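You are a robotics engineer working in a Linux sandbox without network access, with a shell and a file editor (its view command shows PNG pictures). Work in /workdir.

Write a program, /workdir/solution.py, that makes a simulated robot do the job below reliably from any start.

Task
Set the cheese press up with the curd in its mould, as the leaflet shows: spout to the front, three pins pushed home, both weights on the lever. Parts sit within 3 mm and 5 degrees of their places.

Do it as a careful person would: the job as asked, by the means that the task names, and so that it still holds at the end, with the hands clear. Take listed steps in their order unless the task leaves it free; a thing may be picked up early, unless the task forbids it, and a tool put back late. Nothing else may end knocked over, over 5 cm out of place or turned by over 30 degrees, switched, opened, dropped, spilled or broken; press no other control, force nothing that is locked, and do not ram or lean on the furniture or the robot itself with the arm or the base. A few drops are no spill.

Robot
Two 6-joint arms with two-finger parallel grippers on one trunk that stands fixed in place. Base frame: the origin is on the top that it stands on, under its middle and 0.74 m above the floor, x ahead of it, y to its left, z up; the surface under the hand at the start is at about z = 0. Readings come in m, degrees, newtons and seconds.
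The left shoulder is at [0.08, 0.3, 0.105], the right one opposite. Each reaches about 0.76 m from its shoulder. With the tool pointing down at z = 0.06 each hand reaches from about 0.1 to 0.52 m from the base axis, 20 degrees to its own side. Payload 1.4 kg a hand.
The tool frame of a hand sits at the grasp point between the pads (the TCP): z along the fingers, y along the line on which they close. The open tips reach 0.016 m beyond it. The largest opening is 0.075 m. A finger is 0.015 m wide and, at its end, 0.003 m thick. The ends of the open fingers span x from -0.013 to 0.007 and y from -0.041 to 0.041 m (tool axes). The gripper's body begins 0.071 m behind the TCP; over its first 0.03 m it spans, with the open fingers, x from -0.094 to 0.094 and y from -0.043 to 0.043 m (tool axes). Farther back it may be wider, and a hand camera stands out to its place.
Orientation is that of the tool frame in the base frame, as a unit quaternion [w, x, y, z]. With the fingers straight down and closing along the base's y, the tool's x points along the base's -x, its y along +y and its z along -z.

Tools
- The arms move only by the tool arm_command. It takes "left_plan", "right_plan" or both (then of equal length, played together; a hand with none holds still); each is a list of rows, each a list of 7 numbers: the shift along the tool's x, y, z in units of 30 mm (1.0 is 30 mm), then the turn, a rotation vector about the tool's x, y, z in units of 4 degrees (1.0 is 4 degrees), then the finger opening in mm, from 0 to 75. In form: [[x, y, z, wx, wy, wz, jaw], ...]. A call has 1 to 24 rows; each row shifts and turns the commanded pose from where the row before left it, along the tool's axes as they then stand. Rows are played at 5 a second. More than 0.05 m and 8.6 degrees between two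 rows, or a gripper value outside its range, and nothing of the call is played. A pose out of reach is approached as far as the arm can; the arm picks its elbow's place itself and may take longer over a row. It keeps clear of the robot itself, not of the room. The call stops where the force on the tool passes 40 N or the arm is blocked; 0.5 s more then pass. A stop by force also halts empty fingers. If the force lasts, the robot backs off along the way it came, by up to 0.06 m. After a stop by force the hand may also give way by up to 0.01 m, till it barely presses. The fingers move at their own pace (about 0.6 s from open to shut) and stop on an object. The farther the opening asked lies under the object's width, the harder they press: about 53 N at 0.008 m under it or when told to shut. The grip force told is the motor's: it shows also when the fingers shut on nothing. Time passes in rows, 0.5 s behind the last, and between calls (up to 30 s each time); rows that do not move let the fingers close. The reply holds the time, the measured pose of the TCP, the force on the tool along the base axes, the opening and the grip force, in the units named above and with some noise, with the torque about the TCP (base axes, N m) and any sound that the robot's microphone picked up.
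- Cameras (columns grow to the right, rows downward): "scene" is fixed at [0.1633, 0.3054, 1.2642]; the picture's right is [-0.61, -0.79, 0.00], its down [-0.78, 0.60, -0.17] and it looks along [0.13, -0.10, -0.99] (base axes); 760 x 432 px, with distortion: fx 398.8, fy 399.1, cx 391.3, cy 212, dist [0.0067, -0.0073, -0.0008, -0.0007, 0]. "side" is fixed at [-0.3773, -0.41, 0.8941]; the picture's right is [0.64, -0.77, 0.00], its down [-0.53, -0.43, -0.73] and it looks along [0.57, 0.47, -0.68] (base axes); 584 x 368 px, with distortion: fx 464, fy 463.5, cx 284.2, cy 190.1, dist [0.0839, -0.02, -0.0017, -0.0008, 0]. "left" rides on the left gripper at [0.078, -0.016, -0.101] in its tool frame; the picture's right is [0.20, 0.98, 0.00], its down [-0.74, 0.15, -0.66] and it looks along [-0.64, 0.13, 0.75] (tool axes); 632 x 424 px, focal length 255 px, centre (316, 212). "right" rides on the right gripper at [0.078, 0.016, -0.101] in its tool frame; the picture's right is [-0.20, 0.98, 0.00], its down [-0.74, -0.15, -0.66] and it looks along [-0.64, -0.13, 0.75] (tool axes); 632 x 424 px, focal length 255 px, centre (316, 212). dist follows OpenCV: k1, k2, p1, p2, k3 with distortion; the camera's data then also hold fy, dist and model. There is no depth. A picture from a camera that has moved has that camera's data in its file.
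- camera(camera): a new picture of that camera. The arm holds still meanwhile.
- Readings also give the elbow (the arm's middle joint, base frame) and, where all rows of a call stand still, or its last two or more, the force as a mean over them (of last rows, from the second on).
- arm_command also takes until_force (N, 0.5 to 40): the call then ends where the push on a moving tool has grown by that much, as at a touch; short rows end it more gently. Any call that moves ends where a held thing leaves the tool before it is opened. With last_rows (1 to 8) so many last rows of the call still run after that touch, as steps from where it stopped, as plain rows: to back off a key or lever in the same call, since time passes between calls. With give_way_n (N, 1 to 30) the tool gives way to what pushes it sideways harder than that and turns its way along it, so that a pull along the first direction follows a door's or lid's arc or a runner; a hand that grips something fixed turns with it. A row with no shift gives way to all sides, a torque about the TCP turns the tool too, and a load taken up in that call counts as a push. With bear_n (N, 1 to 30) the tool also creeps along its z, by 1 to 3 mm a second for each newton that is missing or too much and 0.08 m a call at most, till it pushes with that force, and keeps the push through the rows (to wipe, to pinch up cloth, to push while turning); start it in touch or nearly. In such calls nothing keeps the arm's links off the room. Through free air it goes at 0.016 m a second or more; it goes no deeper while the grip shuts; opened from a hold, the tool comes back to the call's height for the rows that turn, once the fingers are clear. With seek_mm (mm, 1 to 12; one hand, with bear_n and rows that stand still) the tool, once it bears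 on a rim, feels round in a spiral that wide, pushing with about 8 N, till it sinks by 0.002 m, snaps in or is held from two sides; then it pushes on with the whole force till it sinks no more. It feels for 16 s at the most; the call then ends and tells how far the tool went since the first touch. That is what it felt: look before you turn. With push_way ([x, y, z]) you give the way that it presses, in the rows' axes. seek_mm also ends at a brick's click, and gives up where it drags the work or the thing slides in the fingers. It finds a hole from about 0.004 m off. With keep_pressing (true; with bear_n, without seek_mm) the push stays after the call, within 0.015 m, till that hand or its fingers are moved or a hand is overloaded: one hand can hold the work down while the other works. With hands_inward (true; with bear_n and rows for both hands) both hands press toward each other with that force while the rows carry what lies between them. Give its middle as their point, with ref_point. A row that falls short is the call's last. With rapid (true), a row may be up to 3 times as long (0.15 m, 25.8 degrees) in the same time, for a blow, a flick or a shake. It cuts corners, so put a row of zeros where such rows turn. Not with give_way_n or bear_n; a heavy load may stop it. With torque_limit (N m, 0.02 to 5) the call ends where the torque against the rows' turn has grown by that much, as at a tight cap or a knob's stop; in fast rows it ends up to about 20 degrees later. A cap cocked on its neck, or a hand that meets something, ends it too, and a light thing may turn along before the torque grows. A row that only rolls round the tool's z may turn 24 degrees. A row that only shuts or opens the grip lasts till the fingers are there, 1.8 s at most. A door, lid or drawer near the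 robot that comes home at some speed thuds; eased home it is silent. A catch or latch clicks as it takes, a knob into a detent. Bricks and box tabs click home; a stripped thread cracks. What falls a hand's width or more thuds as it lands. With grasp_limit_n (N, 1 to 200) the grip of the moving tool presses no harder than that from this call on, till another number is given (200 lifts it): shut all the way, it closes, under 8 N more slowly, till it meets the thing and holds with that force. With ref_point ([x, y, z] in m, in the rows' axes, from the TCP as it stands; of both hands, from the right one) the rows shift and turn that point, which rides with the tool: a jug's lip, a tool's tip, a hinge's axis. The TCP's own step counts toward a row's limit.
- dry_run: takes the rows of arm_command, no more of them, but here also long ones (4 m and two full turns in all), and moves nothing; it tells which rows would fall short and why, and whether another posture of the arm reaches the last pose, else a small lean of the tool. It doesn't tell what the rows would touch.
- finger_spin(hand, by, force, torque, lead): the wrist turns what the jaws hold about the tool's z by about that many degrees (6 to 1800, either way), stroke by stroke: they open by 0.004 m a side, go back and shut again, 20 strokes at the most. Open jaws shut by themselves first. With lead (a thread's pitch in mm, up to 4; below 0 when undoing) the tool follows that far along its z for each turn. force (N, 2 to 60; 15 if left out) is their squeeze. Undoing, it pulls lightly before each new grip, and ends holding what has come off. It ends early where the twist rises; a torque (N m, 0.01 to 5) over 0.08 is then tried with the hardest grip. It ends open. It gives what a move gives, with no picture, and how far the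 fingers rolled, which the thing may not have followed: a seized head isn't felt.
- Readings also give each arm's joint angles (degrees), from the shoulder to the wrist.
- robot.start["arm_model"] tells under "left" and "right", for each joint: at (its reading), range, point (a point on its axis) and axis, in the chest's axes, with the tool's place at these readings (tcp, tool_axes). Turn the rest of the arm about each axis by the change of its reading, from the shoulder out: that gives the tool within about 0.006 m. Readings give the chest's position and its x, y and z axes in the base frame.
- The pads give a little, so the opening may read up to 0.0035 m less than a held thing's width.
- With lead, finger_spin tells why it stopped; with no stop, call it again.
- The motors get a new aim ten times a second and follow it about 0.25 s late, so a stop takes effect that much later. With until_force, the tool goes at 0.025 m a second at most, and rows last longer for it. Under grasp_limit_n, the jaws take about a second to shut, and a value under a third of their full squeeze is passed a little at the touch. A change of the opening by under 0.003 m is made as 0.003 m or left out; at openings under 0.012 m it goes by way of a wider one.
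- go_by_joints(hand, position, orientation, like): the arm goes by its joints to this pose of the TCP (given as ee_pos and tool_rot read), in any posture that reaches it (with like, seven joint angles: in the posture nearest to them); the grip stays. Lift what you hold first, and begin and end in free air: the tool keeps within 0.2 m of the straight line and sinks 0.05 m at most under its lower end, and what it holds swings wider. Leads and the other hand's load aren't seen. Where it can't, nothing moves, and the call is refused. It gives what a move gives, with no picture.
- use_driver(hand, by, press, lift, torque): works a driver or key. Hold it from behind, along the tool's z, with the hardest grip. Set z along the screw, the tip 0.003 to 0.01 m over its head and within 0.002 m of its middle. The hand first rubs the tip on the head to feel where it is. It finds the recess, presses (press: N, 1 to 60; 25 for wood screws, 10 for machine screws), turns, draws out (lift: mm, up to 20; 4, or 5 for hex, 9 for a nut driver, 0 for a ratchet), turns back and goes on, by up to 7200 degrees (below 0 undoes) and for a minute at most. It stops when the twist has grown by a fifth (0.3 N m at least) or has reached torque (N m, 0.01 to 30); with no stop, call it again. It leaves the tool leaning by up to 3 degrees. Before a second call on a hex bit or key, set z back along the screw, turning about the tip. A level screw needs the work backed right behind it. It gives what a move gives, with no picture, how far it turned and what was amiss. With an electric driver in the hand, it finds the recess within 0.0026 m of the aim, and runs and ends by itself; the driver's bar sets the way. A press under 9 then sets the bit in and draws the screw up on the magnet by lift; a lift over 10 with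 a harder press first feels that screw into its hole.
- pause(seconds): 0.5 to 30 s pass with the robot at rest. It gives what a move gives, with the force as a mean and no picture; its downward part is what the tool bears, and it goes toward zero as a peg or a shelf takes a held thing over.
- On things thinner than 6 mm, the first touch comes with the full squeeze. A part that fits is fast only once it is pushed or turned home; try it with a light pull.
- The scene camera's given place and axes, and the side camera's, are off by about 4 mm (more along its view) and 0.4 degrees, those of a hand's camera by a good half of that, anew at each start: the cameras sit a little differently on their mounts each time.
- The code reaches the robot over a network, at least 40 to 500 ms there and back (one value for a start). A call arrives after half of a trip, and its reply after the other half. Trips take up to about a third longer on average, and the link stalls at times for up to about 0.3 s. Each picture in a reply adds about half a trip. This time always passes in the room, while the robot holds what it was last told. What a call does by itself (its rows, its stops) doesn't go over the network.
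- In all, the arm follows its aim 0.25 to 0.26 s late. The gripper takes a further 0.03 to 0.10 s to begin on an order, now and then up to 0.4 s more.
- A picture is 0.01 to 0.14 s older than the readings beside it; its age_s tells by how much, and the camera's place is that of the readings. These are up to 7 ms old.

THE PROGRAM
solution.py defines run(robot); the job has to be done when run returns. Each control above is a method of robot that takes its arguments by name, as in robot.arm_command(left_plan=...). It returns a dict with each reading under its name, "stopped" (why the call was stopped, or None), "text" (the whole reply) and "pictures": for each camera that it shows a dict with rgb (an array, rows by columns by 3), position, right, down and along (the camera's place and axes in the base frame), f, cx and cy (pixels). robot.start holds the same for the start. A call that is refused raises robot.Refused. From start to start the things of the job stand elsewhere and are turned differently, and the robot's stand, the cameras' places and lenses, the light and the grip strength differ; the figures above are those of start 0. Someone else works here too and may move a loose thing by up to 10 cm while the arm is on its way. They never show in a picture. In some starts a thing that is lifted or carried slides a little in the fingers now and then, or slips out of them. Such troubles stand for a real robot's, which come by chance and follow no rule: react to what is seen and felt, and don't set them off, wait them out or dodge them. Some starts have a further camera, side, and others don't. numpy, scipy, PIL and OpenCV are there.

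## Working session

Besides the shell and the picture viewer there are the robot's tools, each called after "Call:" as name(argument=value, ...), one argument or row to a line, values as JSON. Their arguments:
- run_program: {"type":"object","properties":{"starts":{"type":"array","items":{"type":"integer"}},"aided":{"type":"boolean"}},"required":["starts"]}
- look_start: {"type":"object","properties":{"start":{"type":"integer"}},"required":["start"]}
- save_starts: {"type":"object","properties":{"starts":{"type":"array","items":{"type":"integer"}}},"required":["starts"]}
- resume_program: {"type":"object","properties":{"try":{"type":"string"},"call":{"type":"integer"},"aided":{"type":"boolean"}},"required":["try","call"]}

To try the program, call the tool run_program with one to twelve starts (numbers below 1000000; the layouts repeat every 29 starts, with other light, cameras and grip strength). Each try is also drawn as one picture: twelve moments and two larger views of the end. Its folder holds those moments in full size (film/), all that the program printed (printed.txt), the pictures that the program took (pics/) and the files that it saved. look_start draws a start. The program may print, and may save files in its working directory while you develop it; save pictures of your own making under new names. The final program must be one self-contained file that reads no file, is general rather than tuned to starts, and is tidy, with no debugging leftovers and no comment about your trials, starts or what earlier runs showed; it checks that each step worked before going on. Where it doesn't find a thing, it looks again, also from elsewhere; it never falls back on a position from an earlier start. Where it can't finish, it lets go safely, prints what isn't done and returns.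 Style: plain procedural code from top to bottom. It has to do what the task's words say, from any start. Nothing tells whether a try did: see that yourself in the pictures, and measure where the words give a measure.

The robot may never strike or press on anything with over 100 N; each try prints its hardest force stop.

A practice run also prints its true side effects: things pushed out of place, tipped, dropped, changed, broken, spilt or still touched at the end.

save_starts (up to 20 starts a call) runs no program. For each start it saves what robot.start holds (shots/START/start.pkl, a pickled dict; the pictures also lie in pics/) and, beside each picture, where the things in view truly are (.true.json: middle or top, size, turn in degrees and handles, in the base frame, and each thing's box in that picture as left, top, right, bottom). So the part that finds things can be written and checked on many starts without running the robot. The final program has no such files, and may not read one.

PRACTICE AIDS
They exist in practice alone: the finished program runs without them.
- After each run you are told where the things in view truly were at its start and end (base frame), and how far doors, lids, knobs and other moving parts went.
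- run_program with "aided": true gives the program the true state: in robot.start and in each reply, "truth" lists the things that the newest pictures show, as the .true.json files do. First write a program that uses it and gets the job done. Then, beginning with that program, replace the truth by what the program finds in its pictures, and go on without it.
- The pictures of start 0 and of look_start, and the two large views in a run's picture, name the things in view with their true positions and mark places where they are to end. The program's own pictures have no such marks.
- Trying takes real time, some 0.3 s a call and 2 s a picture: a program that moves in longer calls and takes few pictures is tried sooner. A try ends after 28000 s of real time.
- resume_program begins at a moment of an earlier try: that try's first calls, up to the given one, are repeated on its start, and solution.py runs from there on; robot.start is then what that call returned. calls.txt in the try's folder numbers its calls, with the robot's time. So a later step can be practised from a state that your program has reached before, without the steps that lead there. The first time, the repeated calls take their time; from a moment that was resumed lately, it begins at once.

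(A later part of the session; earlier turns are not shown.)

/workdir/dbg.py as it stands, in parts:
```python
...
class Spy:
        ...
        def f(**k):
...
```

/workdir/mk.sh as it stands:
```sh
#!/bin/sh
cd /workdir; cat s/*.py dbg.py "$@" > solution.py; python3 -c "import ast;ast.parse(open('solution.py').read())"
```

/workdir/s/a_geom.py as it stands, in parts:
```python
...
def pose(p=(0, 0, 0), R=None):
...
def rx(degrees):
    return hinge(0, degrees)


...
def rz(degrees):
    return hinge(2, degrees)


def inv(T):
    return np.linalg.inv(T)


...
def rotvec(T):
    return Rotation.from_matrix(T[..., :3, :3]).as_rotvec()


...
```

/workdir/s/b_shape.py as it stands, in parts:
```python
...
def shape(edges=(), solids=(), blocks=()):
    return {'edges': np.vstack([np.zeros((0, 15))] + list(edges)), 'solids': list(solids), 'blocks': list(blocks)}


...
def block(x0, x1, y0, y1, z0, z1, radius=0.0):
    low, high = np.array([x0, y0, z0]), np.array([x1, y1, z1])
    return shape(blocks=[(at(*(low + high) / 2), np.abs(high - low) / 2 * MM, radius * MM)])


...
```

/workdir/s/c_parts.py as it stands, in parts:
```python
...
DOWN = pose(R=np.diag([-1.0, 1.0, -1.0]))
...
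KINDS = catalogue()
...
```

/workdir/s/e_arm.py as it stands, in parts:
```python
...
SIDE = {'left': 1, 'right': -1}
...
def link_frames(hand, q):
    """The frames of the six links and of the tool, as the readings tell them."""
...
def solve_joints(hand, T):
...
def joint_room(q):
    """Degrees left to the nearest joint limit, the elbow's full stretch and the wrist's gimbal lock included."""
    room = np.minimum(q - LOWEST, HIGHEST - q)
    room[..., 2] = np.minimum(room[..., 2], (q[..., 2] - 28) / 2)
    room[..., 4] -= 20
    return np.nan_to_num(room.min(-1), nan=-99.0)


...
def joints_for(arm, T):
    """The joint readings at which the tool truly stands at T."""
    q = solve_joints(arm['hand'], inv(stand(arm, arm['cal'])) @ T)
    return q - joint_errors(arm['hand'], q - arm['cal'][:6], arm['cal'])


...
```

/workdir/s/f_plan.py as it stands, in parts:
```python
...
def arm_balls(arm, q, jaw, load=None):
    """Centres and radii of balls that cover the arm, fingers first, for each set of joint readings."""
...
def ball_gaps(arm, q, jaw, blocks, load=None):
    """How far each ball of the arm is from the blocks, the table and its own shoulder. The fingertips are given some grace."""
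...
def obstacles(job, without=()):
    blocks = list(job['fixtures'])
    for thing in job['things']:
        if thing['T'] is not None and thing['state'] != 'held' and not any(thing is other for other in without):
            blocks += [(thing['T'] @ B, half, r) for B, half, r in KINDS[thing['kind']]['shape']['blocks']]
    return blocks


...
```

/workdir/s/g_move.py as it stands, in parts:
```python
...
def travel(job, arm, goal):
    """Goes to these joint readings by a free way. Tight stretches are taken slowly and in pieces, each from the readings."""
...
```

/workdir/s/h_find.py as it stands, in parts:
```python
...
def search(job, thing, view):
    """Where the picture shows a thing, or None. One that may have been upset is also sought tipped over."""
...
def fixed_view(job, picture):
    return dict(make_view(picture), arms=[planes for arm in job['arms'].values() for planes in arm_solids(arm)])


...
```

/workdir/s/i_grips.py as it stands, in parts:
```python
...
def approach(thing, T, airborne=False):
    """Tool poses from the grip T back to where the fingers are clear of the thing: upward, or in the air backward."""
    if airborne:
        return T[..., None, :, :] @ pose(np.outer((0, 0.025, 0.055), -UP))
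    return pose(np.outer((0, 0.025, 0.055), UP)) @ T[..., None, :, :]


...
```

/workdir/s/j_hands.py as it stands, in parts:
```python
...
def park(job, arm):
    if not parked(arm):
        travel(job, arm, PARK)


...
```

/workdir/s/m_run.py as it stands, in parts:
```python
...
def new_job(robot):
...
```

```bash
cd /workdir; export OMP_NUM_THREADS=1; cat > /tmp/a.py <<'F'
exec(open('dev.py').read())
job=pickle.load(open('runs/031_start17/job_beam.pkl','rb'))[0]; arm=job['arms']['left']; q=np.array([80.1,26.5,90.7,20.4,75.1,-19.5])
A=dict(arm,cal=np.zeros(21),shift=np.eye(4)); P,r=arm_balls(A,q,60)
print([(i-len(r),P[i].round(3).tolist(),r[i]) for i in np.argsort(np.hypot(P[:,0],P[:,1])-r)[:6]])
job=pickle.load(open('runs/031_start2/job_follower.pkl','rb'))[0]; th=[t for t in job['things'] if t['kind']=='follower'][0]; print(th['T'][:3,3]); arm=job['arms']['right']
K=KINDS['follower']; G=K['turns'][:,None]@K['grips']; T=approach(th,th['T']@G); q=joints_for(arm,T); room=joint_room(q).min(-1); print((room>0).sum())
g=ball_gaps(arm,q[room>0],42,obstacles(job,[th])); b=g.min((1,2)); 
for i in np.argsort(-b)[:4]: print(b[i]*1e3,q[room>0][i,0].round(),np.unravel_index(g[i].argmin(),g[i].shape)[1]-g.shape[2])
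ims=[cv2.imread(f'shots/{s}/pics/000_side.png') for s in range(8) if os.path.exists(f'shots/{s}/pics/000_side.png')]
sc=cv2.imread('runs/031_start2/pics/'+sorted(f for f in os.listdir('runs/031_start2/pics') if f.endswith('scene.png'))[-1])
cv2.imwrite('v/a.png',np.hstack([cv2.resize(ims[0],None,fx=432/368,fy=432/368)[:432],sc]))
F
python3 /tmp/a.py
```

```text
[(np.int64(-9), [0.107, 0.033, 0.334], np.float64(0.037)), (np.int64(-8), [0.113, -0.004, 0.317], np.float64(0.037)), (np.int64(-10), [0.1, 0.07, 0.35], np.float64(0.037)), (np.int64(-7), [0.119, -0.041, 0.3], np.float64(0.037)), (np.int64(-11), [0.094, 0.107, 0.367], np.float64(0.037)), (np.int64(-6), [0.126, -0.077, 0.283], np.float64(0.037))]
[ 0.05 -0.11 -0.  ]
179
1.3409737138446072 [ 70. -47. 160.  37.  53. -42.] -20
0.6509997980899104 [ 75. -44. 157.  38.  59. -39.] -48
-1.0946458222113211 [ 65. -33. 154.  44.  45. -66.] -48
-1.582898650090054 [ 80. -40. 154.  39.  65. -36.] -48
```

View /workdir/v/a.png

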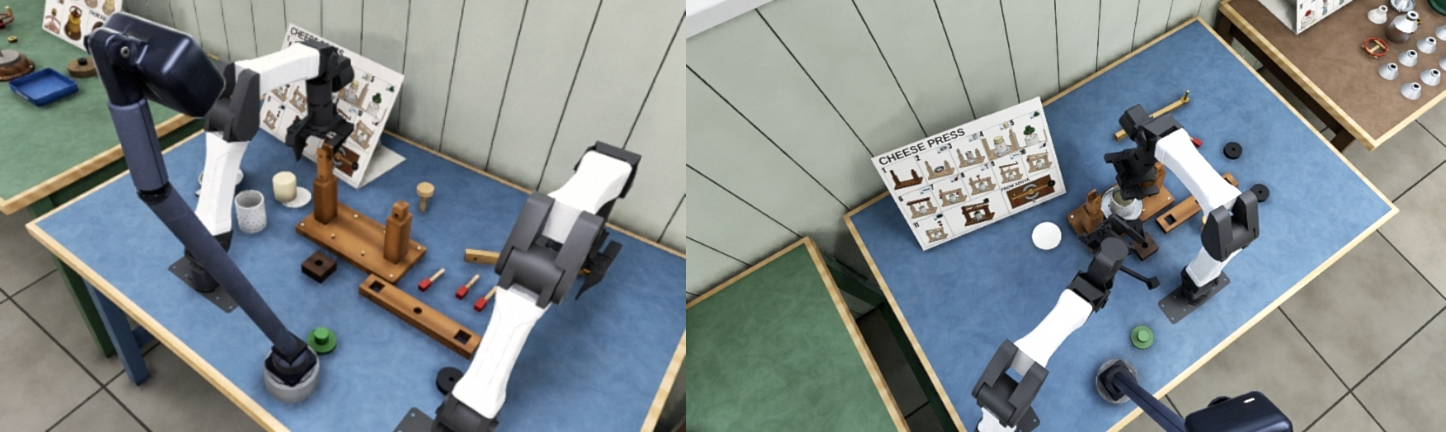

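```bash
cd /workdir; cat > /tmp/x.py <<'F'
def run(robot):
    import re
    job=new_job(Spy(robot)); rng=np.random.default_rng(0); out=[]
    for t in job['things'][:2]: t['T']=search(job,t,fixed_view(job,robot.start['pictures']['scene']))
    job['fixtures']+=block(-2000, 2000, -2000, 2000, 0, 90)['blocks']
    for arm in job['arms'].values(): park(job,arm)
    for hand in ('left','right'):
        arm=job['arms'][hand]
        for q0 in ([55,0,85,50,90,0],[50,-35,135,20,90,0]):
            travel(job,arm,np.array(q0,float))
            for i in range(260):
                while True:
                    p=np.array([rng.uniform(-0.08,0.22),SIDE[hand]*rng.uniform(-0.25,0.33),rng.uniform(0.015,0.12)])
                    q=solve_joints(hand,pose(p)@rz(rng.uniform(0,360))@rx(rng.uniform(0,50))@rz(rng.uniform(0,360))@DOWN)
                    if joint_room(q[None])[0]>2 and abs(q[0]-50)<80: break
                Q=np.linspace(solve_joints(hand,CMD[hand]),q,25); T=link_frames(hand,Q)[6]; steps=inv(T[:-1])@T[1:]
                rows=np.c_[steps[:,:3,3]/0.03,np.degrees(rotvec(steps))/4,np.full(24,45)]
                try: text=robot.dry_run(**{hand+'_plan':rows.tolist()})['text']
                except robot.Refused as e: text='refused '+str(e)
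                out.append((hand,Q,text))
        park(job,arm)
    pickle.dump(out,open('dry.pkl','wb'))
F
./mk.sh /tmp/x.py
```

```text
(no output)
```

Call:
run_program(
  starts=[3],
  aided=true,
)

```text
start 3: the program ran to its end; ended at 131 s after 1052 calls; force stops 0; side effects: none; picture: runs/032_start3/film.png
truly, at the start (base frame, m): steel whey tray middle [0.258, 0.451, 0.009], turned 94.0 degrees; white cheese mould middle [0.17, 0.24, 0.039], turned -64.0 degrees; fresh curd middle [0.366, 0.243, 0.035], turned -76.0 degrees; green follower middle [0.087, 0.056, 0.017], turned 8.0 degrees; oak cross beam middle [0.146, -0.158, 0.012], turned 92.0 degrees; red press pin middle [0.393, -0.188, 0.008], turned -85.0 degrees; red press pin middle [0.245, -0.195, 0.008], turned -113.0 degrees; red press pin middle [0.386, -0.294, 0.008], turned -84.0 degrees; beech plunger middle [0.546, 0.013, 0.037], turned -9.0 degrees; ash lever middle [0.513, -0.231, 0.028], turned -69.0 degrees; iron press weight middle [0.265, -0.361, 0.009], turned -124.0 degrees; iron press weight middle [0.381, -0.372, 0.009], turned 37.0 degrees; curd stand middle [0.366, 0.243, 0.003], turned -76.0 degrees; cheese press leaflet middle [0.595, 0.287, 0.133], turned -102.0 degrees; plunger stand middle [0.233, 0.035, 0.013], turned -90.0 degrees
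truly, at the end (base frame, m): steel whey tray middle [0.258, 0.451, 0.009], turned 94.0 degrees; white cheese mould middle [0.17, 0.24, 0.039], turned -64.0 degrees; fresh curd middle [0.366, 0.243, 0.035], turned -76.0 degrees; green follower middle [0.087, 0.056, 0.017], turned 8.0 degrees; oak cross beam middle [0.146, -0.158, 0.012], turned 92.0 degrees; red press pin middle [0.393, -0.188, 0.008], turned -85.0 degrees; red press pin middle [0.245, -0.195, 0.008], turned -113.0 degrees; red press pin middle [0.386, -0.294, 0.008], turned -84.0 degrees; beech plunger middle [0.546, 0.013, 0.037], turned -9.0 degrees; ash lever middle [0.513, -0.231, 0.028], turned -69.0 degrees; iron press weight middle [0.265, -0.361, 0.009], turned -124.0 degrees; iron press weight middle [0.381, -0.372, 0.009], turned 37.0 degrees
```

```bash
cd /workdir; wc -l s/*.py dbg.py; ls runs | tail -12
```

```text
    95 s/a_geom.py
   115 s/b_shape.py
   136 s/c_parts.py
   172 s/d_vision.py
   112 s/e_arm.py
   176 s/f_plan.py
   262 s/g_move.py
   205 s/h_find.py
   182 s/i_grips.py
   186 s/j_hands.py
   237 s/k_seat.py
   185 s/m_run.py
    50 dbg.py
  2113 total
029_start8
030_start0
030_start1
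030_start10
030_start11
031_start1
031_start14
031_start17
031_start2
031_start6
031_start7
032_start3
```

```bash
cd /workdir; cat s/e_arm.py s/f_plan.py
```

```text
# ---------------------------------------------------------------- the arms' kinematics and their errors
# An arm's calibration: six joint offsets (degrees), the shift (mm) and tilt (degrees) of its stand,
# four joints' sag under gravity (degrees per N m), and the shift and turn of its camera on the gripper.
# What is left over at the latest sight of the press is the arm's shift, which holds until it travels on.

SIDE = {'left': 1, 'right': -1}
LOWEST = np.array([-148.0, -88, 2, -88, 2, -118])
HIGHEST = np.array([173.0, 118, 175, 88, 178, 118])
CAL_MEAN = np.r_[np.zeros(10), -0.8, 0.07, 0.08, 0.25, 0.3, np.zeros(6)]
CAL_SIGMA = np.r_[1, 1, 1.5, 3.5, 1.5, 3, 15, 12, 5, 0.5, 0.5, 0.05, 0.1, 0.15, 0.3, 0.6, 0.6, 0.6, 0.25, 0.25, 0.25]
MASSES = ((1, 1.5, (0, 0, 0.13, 1)), (2, 1.0, (0.12, 0, 0.05, 1)), (3, 0.45, (0.03, 0, -0.05, 1)), (4, 0.4, (0, 0, -0.02, 1)), (5, 0.8, (0, 0, -0.08, 1)))


def link_frames(hand, q):
    """The frames of the six links and of the tool, as the readings tell them."""
    s = SIDE[hand]
    F = [hinge(2, -s * q[..., 0], (0.06, 0.3 * s, 0.105))]
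    for T in (hinge(1, q[..., 1], (0.02, 0, 0)), hinge(1, q[..., 2] - 90, (0, 0, 0.264)), hinge(1, q[..., 3] - 90, (0.245, 0, 0.06)),
              hinge(0, s * (q[..., 4] - 90), (0, 0, -0.074)), hinge(2, s * q[..., 5]), pose((-0.044, 0, -0.1662)) @ DOWN):
        F.append(F[-1] @ T)
    return F


def solve_joints(hand, T):
    s, x, z = SIDE[hand], T[..., :3, 0], T[..., :3, 2]
    wrist = T[..., :3, 3] - 0.044 * x - 0.1662 * z - (0.06, 0.3 * s, 0.105)
    bearing = np.arctan2(wrist[..., 1], wrist[..., 0])
    c, n = np.cos(bearing), np.sin(bearing)
    pitch = np.arctan2(z[..., 0] * c + z[..., 1] * n, -z[..., 2])
    r = np.hypot(wrist[..., 0], wrist[..., 1]) - 0.02 - 0.074 * np.sin(pitch)
    h = wrist[..., 2] + 0.074 * np.cos(pitch)
    upper, fore = 0.264, np.hypot(0.245, 0.06)
    k = (r * r + h * h - upper ** 2 - fore ** 2) / (2 * upper * fore)
    bend = np.arccos(np.where(np.abs(k) < 0.995, k, np.nan))
    shoulder = np.arctan2(r, h) - np.arctan2(fore * np.sin(bend), upper + fore * k)
    elbow = bend + np.arctan2(0.06, 0.245)
    back = -np.stack([c * np.cos(pitch), n * np.cos(pitch), np.sin(pitch)], -1)
    roll = np.arctan2(np.sum(np.cross(back, x) * z, -1), np.sum(back * x, -1))
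    swing = np.arcsin(np.clip(z[..., 1] * c - z[..., 0] * n, -1, 1))
    return np.degrees(np.stack([-s * bearing, shoulder, elbow, np.pi - pitch - shoulder - elbow, np.pi / 2 + s * swing, -s * roll], -1))


def joint_room(q):
    """Degrees left to the nearest joint limit, the elbow's full stretch and the wrist's gimbal lock included."""
    room = np.minimum(q - LOWEST, HIGHEST - q)
    room[..., 2] = np.minimum(room[..., 2], (q[..., 2] - 28) / 2)
    room[..., 4] -= 20
    return np.nan_to_num(room.min(-1), nan=-99.0)


def joint_errors(hand, q, cal):
    F, out = link_frames(hand, q), np.zeros(q.shape) + cal[:6]
    for j in range(1, 5):
        axis = F[j][..., :3, 1] if j < 4 else SIDE[hand] * F[j][..., :3, 0]
        moment = sum(9.81 * mass * ((F[k] @ np.array(middle))[..., :3] - F[j][..., :3, 3]) for k, mass, middle in MASSES if k >= j)
        out[..., j] += cal[10 + j] * (moment[..., 0] * axis[..., 1] - moment[..., 1] * axis[..., 0])
    return out


def stand(arm, cal):
    return arm['shift'] @ at(*cal[6:9]) @ rx(cal[9]) @ ry(cal[10])


def true_frames(arm, q, cal=None):
    cal = arm['cal'] if cal is None else cal
    B = stand(arm, cal)
    return [B @ F for F in link_frames(arm['hand'], q + joint_errors(arm['hand'], q, cal))]


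def joints_for(arm, T):
    """The joint readings at which the tool truly stands at T."""
    q = solve_joints(arm['hand'], inv(stand(arm, arm['cal'])) @ T)
    return q - joint_errors(arm['hand'], q - arm['cal'][:6], arm['cal'])


def mount(arm, cal=None):
    cal = arm['cal'] if cal is None else cal
    return nudged(arm['mount'], np.r_[cal[15:18] * MM, np.radians(cal[18:21])], np.zeros(3))


def tool(arm):
    return true_frames(arm, arm['q'])[6]


def twists(A, B, about):
    D = A @ inv(B)
    return np.concatenate([(D[..., :3, :3] @ about[..., None])[..., 0] + D[..., :3, 3] - about, rotvec(D)], -1)


def camera_slopes(arm, q, about):
    """The hand camera's poses, and how they move with each figure of the calibration."""
    now = true_frames(arm, q)[6] @ mount(arm)
    tried = arm['cal'] + 0.01 * np.eye(len(CAL_MEAN))
    return now, np.stack([twists(true_frames(arm, q, cal)[6] @ mount(arm, cal), now, about) / 0.01 for cal in tried], -1)


def recalibrate(arm):
    """Fits the calibration to the arm's sights of the press."""
    q, seen, about, info = (np.array(column) for column in zip(*arm['sights']))
    alike = (np.abs(q[:, None] - q).max(2) < 6).sum(1)
    weight = inv(inv(info + 1e-3 * np.eye(6)) + loose(0.7, 0.15) ** 2)
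    arm['shift'] = np.eye(4)
    for turn in range(3):
        now, J = camera_slopes(arm, q, about)
        miss = twists(seen, now, about)
        trust = 1 / (1 + turn * np.einsum('ni,nij,nj->n', miss, weight, miss) / 60) / alike
        JW = np.einsum('nik,nij,n->nkj', J, weight, trust)
        H = np.einsum('nkj,njl->kl', JW, J) + np.diag(CAL_SIGMA ** -2.0)
        arm['cal'] = arm['cal'] + np.linalg.solve(H, np.einsum('nkj,nj->k', JW, miss) + (CAL_MEAN - arm['cal']) / CAL_SIGMA ** 2)
    arm['spread'] = inv(H)


# ---------------------------------------------------------------- keeping clear of things

FINGER_BALLS = MM * np.array([(x, r + splay, z, r) for z, r, splay, far, n in (
    (14.5, 1.5, 0, -6, 3), (8, 2, 0, -11, 3), (1, 2.4, 0, -16, 3), (-7, 2.9, 0, -22, 4), (-16, 3.7, 0, -30, 4), (-26, 5.8, 0, -40, 4),
    (-38, 8, 1, -52, 4), (-50, 10, 2, -66, 4), (-62, 11, 2, -90, 5)) for x in np.linspace(7 - r, far + r, n)])
PLATE_BALLS = MM * np.array([(x, y, -81, 11) for x in np.linspace(-84, -4, 5) for y in (-33, -11, 11, 33) if abs(y) > 20 or x in (-84, -4)])
LINK_BALLS = ((1, (0, 0, 0.12), (0, 0, 0.264), 3, 0.05), (2, (0.04, 0, 0.05), (0.245, 0, 0.06), 6, 0.037), (3, (0.065, 0, -0.07), (0.065, 0, -0.07), 1, 0.04),
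              (6, (-0.044, 0, -0.11), (-0.044, 0, -0.2), 4, 0.034))
LINK_BOXES = ((0, (-65, 65, -60, 60, -105, 55)), (1, (-45, 45, -50, 50, 0, 305)), (2, (0, 280, -38, 38, 10, 100)), (3, (-30, 105, -38, 38, -110, 30)),
              (6, (0, 104, -34, 34, -130, -94)))
FINGERS, LINKS, FAR = 2 * len(FINGER_BALLS), sum(n for *_, n, _ in LINK_BALLS), 0.04


def arm_balls(arm, q, jaw, load=None):
    """Centres and radii of balls that cover the arm, fingers first, for each set of joint readings."""
    F, s = true_frames(arm, q), SIDE[arm['hand']]
    gap = np.zeros(q.shape[:-1] + (1, 3))
    gap[..., 0, 1] = jaw * MM / 2
    finger = FINGER_BALLS[:, :3] + gap
    camera = MM * np.array([(86, -16 * s, -110, 19)] + [(x, -0.2 * x * s, -112, 8) for x in (0, 16, 32, 48, 62)])
    rigid = np.vstack([PLATE_BALLS, camera] + ([] if load is None else [load]))
    P = [place(F[6], finger), place(F[6], finger * (1, -1, 1)), place(F[6], rigid[:, :3])]
    P += [place(F[k], np.linspace(a, b, n)) for k, a, b, n, _ in LINK_BALLS]
    return np.concatenate(P, -2), np.concatenate([FINGER_BALLS[:, 3]] * 2 + [rigid[:, 3]] + [[r] * n for *_, n, r in LINK_BALLS])


def distances(P, r, blocks):
    """How far each ball is from the nearest block, up to FAR."""
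    flat = P.reshape(-1, 3)
    radii = np.broadcast_to(r, P.shape[:-1]).ravel()
    reach = radii + FAR
    out = np.full(len(flat), FAR)
    for B, half, corner in blocks:
        extent = np.abs(B[:3, :3]) @ half
        near = np.flatnonzero(np.abs(flat[:, 1] - B[1, 3]) < extent[1] + reach)
        near = near[(np.abs(flat[near] - B[:3, 3]) < extent + reach[near, None]).all(1)]
        Q = np.abs((flat[near] - B[:3, 3]) @ B[:3, :3]) - half + (corner, corner, 0)
        side = np.hypot(np.maximum(Q[:, 0], 0), np.maximum(Q[:, 1], 0)) + np.minimum(Q[:, :2].max(1), 0) - corner
        d = np.hypot(np.maximum(side, 0), np.maximum(Q[:, 2], 0)) + np.minimum(np.maximum(side, Q[:, 2]), 0)
        out[near] = np.minimum(out[near], d - radii[near])
    return out.reshape(P.shape[:-1])


def ball_gaps(arm, q, jaw, blocks, load=None):
    """How far each ball of the arm is from the blocks, the table and its own shoulder. The fingertips are given some grace."""
    P, r = arm_balls(arm, q, jaw, load)
    y = 300 * SIDE[arm['hand']]
    d = np.minimum(distances(P, r, blocks), P[..., 2] - r)
    d[..., :-LINKS] = np.minimum(d[..., :-LINKS], distances(P[..., :-LINKS, :], r[:-LINKS], block(0, 120, y - 60, y + 60, 0, 165, 60)['blocks']))
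    return d + np.maximum(9 * MM - 1.4 * r, 0) * (np.arange(len(r)) < FINGERS)


def clearance(arm, q, jaw, blocks, load=None):
    return ball_gaps(arm, q, jaw, blocks, load).min(-1)


def obstacles(job, without=()):
    blocks = list(job['fixtures'])
    for thing in job['things']:
        if thing['T'] is not None and thing['state'] != 'held' and not any(thing is other for other in without):
            blocks += [(thing['T'] @ B, half, r) for B, half, r in KINDS[thing['kind']]['shape']['blocks']]
    return blocks


def ease(arm, T, jaw, blocks):
    """How easily the arm takes paths of tool poses: 1 is ample, below 0 is not at all."""
    q = joints_for(arm, T)
    reach = np.minimum(joint_room(q).min(-1) / 10, 1)
    room, able = np.zeros(reach.shape), reach > 0
    if able.any():
        room[able] = np.minimum((clearance(arm, q[able], np.broadcast_to(jaw, able.shape)[able][:, None], blocks).min(-1) - 3 * MM) / (12 * MM), 1)
    twist = np.nan_to_num(((q[..., 0, 4] - 90) / 250) ** 2 + (q[..., 0, 5] / 400) ** 2)
    return np.where(able & (room > 0), 0.6 * np.minimum(reach, room) + 0.2 * (reach + room) * (1 - twist), -1)


def other(job, arm):
    return job['arms']['right' if arm['hand'] == 'left' else 'left']


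def arm_blocks(arm):
    """Blocks that cover an arm and what it holds."""
    P, r = arm_balls(arm, arm['q'], arm['gap'])
    finger = np.array([1, 14, 22, 26, 30, 33])
    some = np.r_[finger, finger + FINGERS // 2, FINGERS + np.array([0, 3, 6, 7, 10, 13]), len(r) - LINKS - 6, len(r) - LINKS - 3, len(r) - LINKS:len(r)]
    blocks = [(pose(P[i]), np.full(3, r[i] + 18 * MM), r[i] + 18 * MM) for i in some]
    if arm['holds']:
        blocks += [(tool(arm) @ arm['grip'] @ B, half, corner) for B, half, corner in KINDS[arm['holds']['kind']]['shape']['blocks']]
    return blocks


def carried(arm):
    """Balls of the held thing in the tool frame."""
    if not arm['holds']:
        return None
    balls = KINDS[arm['holds']['kind']]['balls']
    return np.c_[place(arm['grip'], balls[:, :3]), balls[:, 3]]


def gentle(arm):
    """Whether the arm holds something soft, and so only lightly."""
    return bool(arm['holds']) and KINDS[arm['holds']['kind']]['squeeze'] < 10


def surroundings(job, arm):
    """The arm's opening, what it has to keep clear of, and its load."""
    return arm['gap'] if arm['holds'] else max(arm['gap'], arm['jaw']), obstacles(job) + arm_blocks(other(job, arm)), carried(arm)


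def way_check(job, arm, ends, margin):
    """A function that tells what share of a straight move of the joints is free. Only what is tight at an end may be tight near it."""
    around = surroundings(job, arm)
    at_ends = ball_gaps(arm, ends, *around)
    axis, least = (arm['grip'][:3, 2], np.cos(np.radians(18))) if gentle(arm) else (-UP, np.cos(np.radians(65)))
    least = min(least, (true_frames(arm, ends)[6][:, 2, :3] @ axis).min() - 0.05)

    def free(a, b):
        q = np.linspace(a, b, int(np.abs((b - a) * (1, 1, 1, 0.6, 0.6, 0.6)).max() / 1.5) + 2)
        away = np.abs((q[:, None] - ends) * (1, 1, 1, 0.6, 0.6, 0.3)).max(2)[..., None]
        needed = np.minimum((np.minimum(at_ends, 0.6 * margin) - 2 * MM + 0.04 * margin * away).min(1), margin)
        good = (ball_gaps(arm, q, *around) >= needed).all(1) & (true_frames(arm, q)[6][:, 2, :3] @ axis >= least)
        return 1.0 if good.all() else max(np.argmin(good) - 2, 0) / len(q)
    return free


def waypoints(arm, ends, rng):
    """Random joint readings between the ends, first near the straight way and then ever farther from it."""
    A, B = true_frames(arm, ends)[6]
    for i in range(250):
        s, spread = np.clip(rng.uniform(-0.3, 1.3), 0, 1), rng.uniform(0.1, 1) * min(0.4 + i / 30, 1)
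        q = joints_for(arm, nudged(nudged(A, s * offset(B, A)), spread * (rng.normal(size=6) * (0.09, 0.09, 0.04, 0.1, 0.1, 0.5) + (0, 0, 0.04, 0, 0, 0))))
        if i % 3 == 2 or joint_room(q[None])[0] < 2:
            q = ends[0] + s * (ends[1] - ends[0]) + 45 * spread * (rng.normal(size=6) * 0.7 - (0, 0.5, 0.2, 0, 0, 0))
        yield np.clip(q, LOWEST + (2, 2, 32, 2, 22, 2), HIGHEST - 2)


def search_way(arm, ends, free, rng):
    """Grows a tree of free moves from either end until the two meet, then cuts the corners."""
    trees = [[[ends[0]]], [[ends[1]]]]
    for i, aim in enumerate(waypoints(arm, ends, rng)):
        grown = []
        for tree in trees[::1 if i % 2 else -1]:
            branch = min(tree, key=lambda b: np.abs(b[-1] - aim).sum())
            share = free(branch[-1], aim)
            if share > 0:
                aim = branch[-1] + share * (aim - branch[-1])
                tree.append(branch + [aim])
                grown.append(share)
        if len(grown) == 2 and grown[1] == 1:
            break
    else:
        return None
    path = trees[0][-1] + trees[1][-1][-2::-1]
    for _ in range(25):
        i, j = np.sort(rng.integers(0, len(path) - 1, 2))
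        a, b = (path[k] + rng.uniform() * (path[k + 1] - path[k]) for k in (i, j))
        if i < j and free(a, b) == 1:
            path = path[:i + 1] + [a, b] + path[j + 1:]


def route(job, arm, goal, margin):
    """Joint readings that lead to the goal with this margin, or None. A load takes the shortest and lowest of several ways."""
    ends, rng = np.array([arm['q'], goal]), np.random.default_rng(1)
    if clearance(arm, ends[1:], *surroundings(job, arm))[0] < -8 * MM:
        return None
    free = way_check(job, arm, ends, margin)
    if free(*ends) == 1:
        return ends
    paths = [search_way(arm, ends, free, rng)]
    if paths[0] is None or not arm['holds']:
        return paths[0]
    paths += [search_way(arm, ends, free, rng) for _ in range(4)]
    tools = [(link_frames(arm['hand'], path)[6][:, :3, 3], path) for path in paths if path is not None]
    return min(tools, key=lambda t: np.linalg.norm(np.diff(t[0], axis=0), axis=1).sum() + 2 * t[0][:, 2].max())[1]
```

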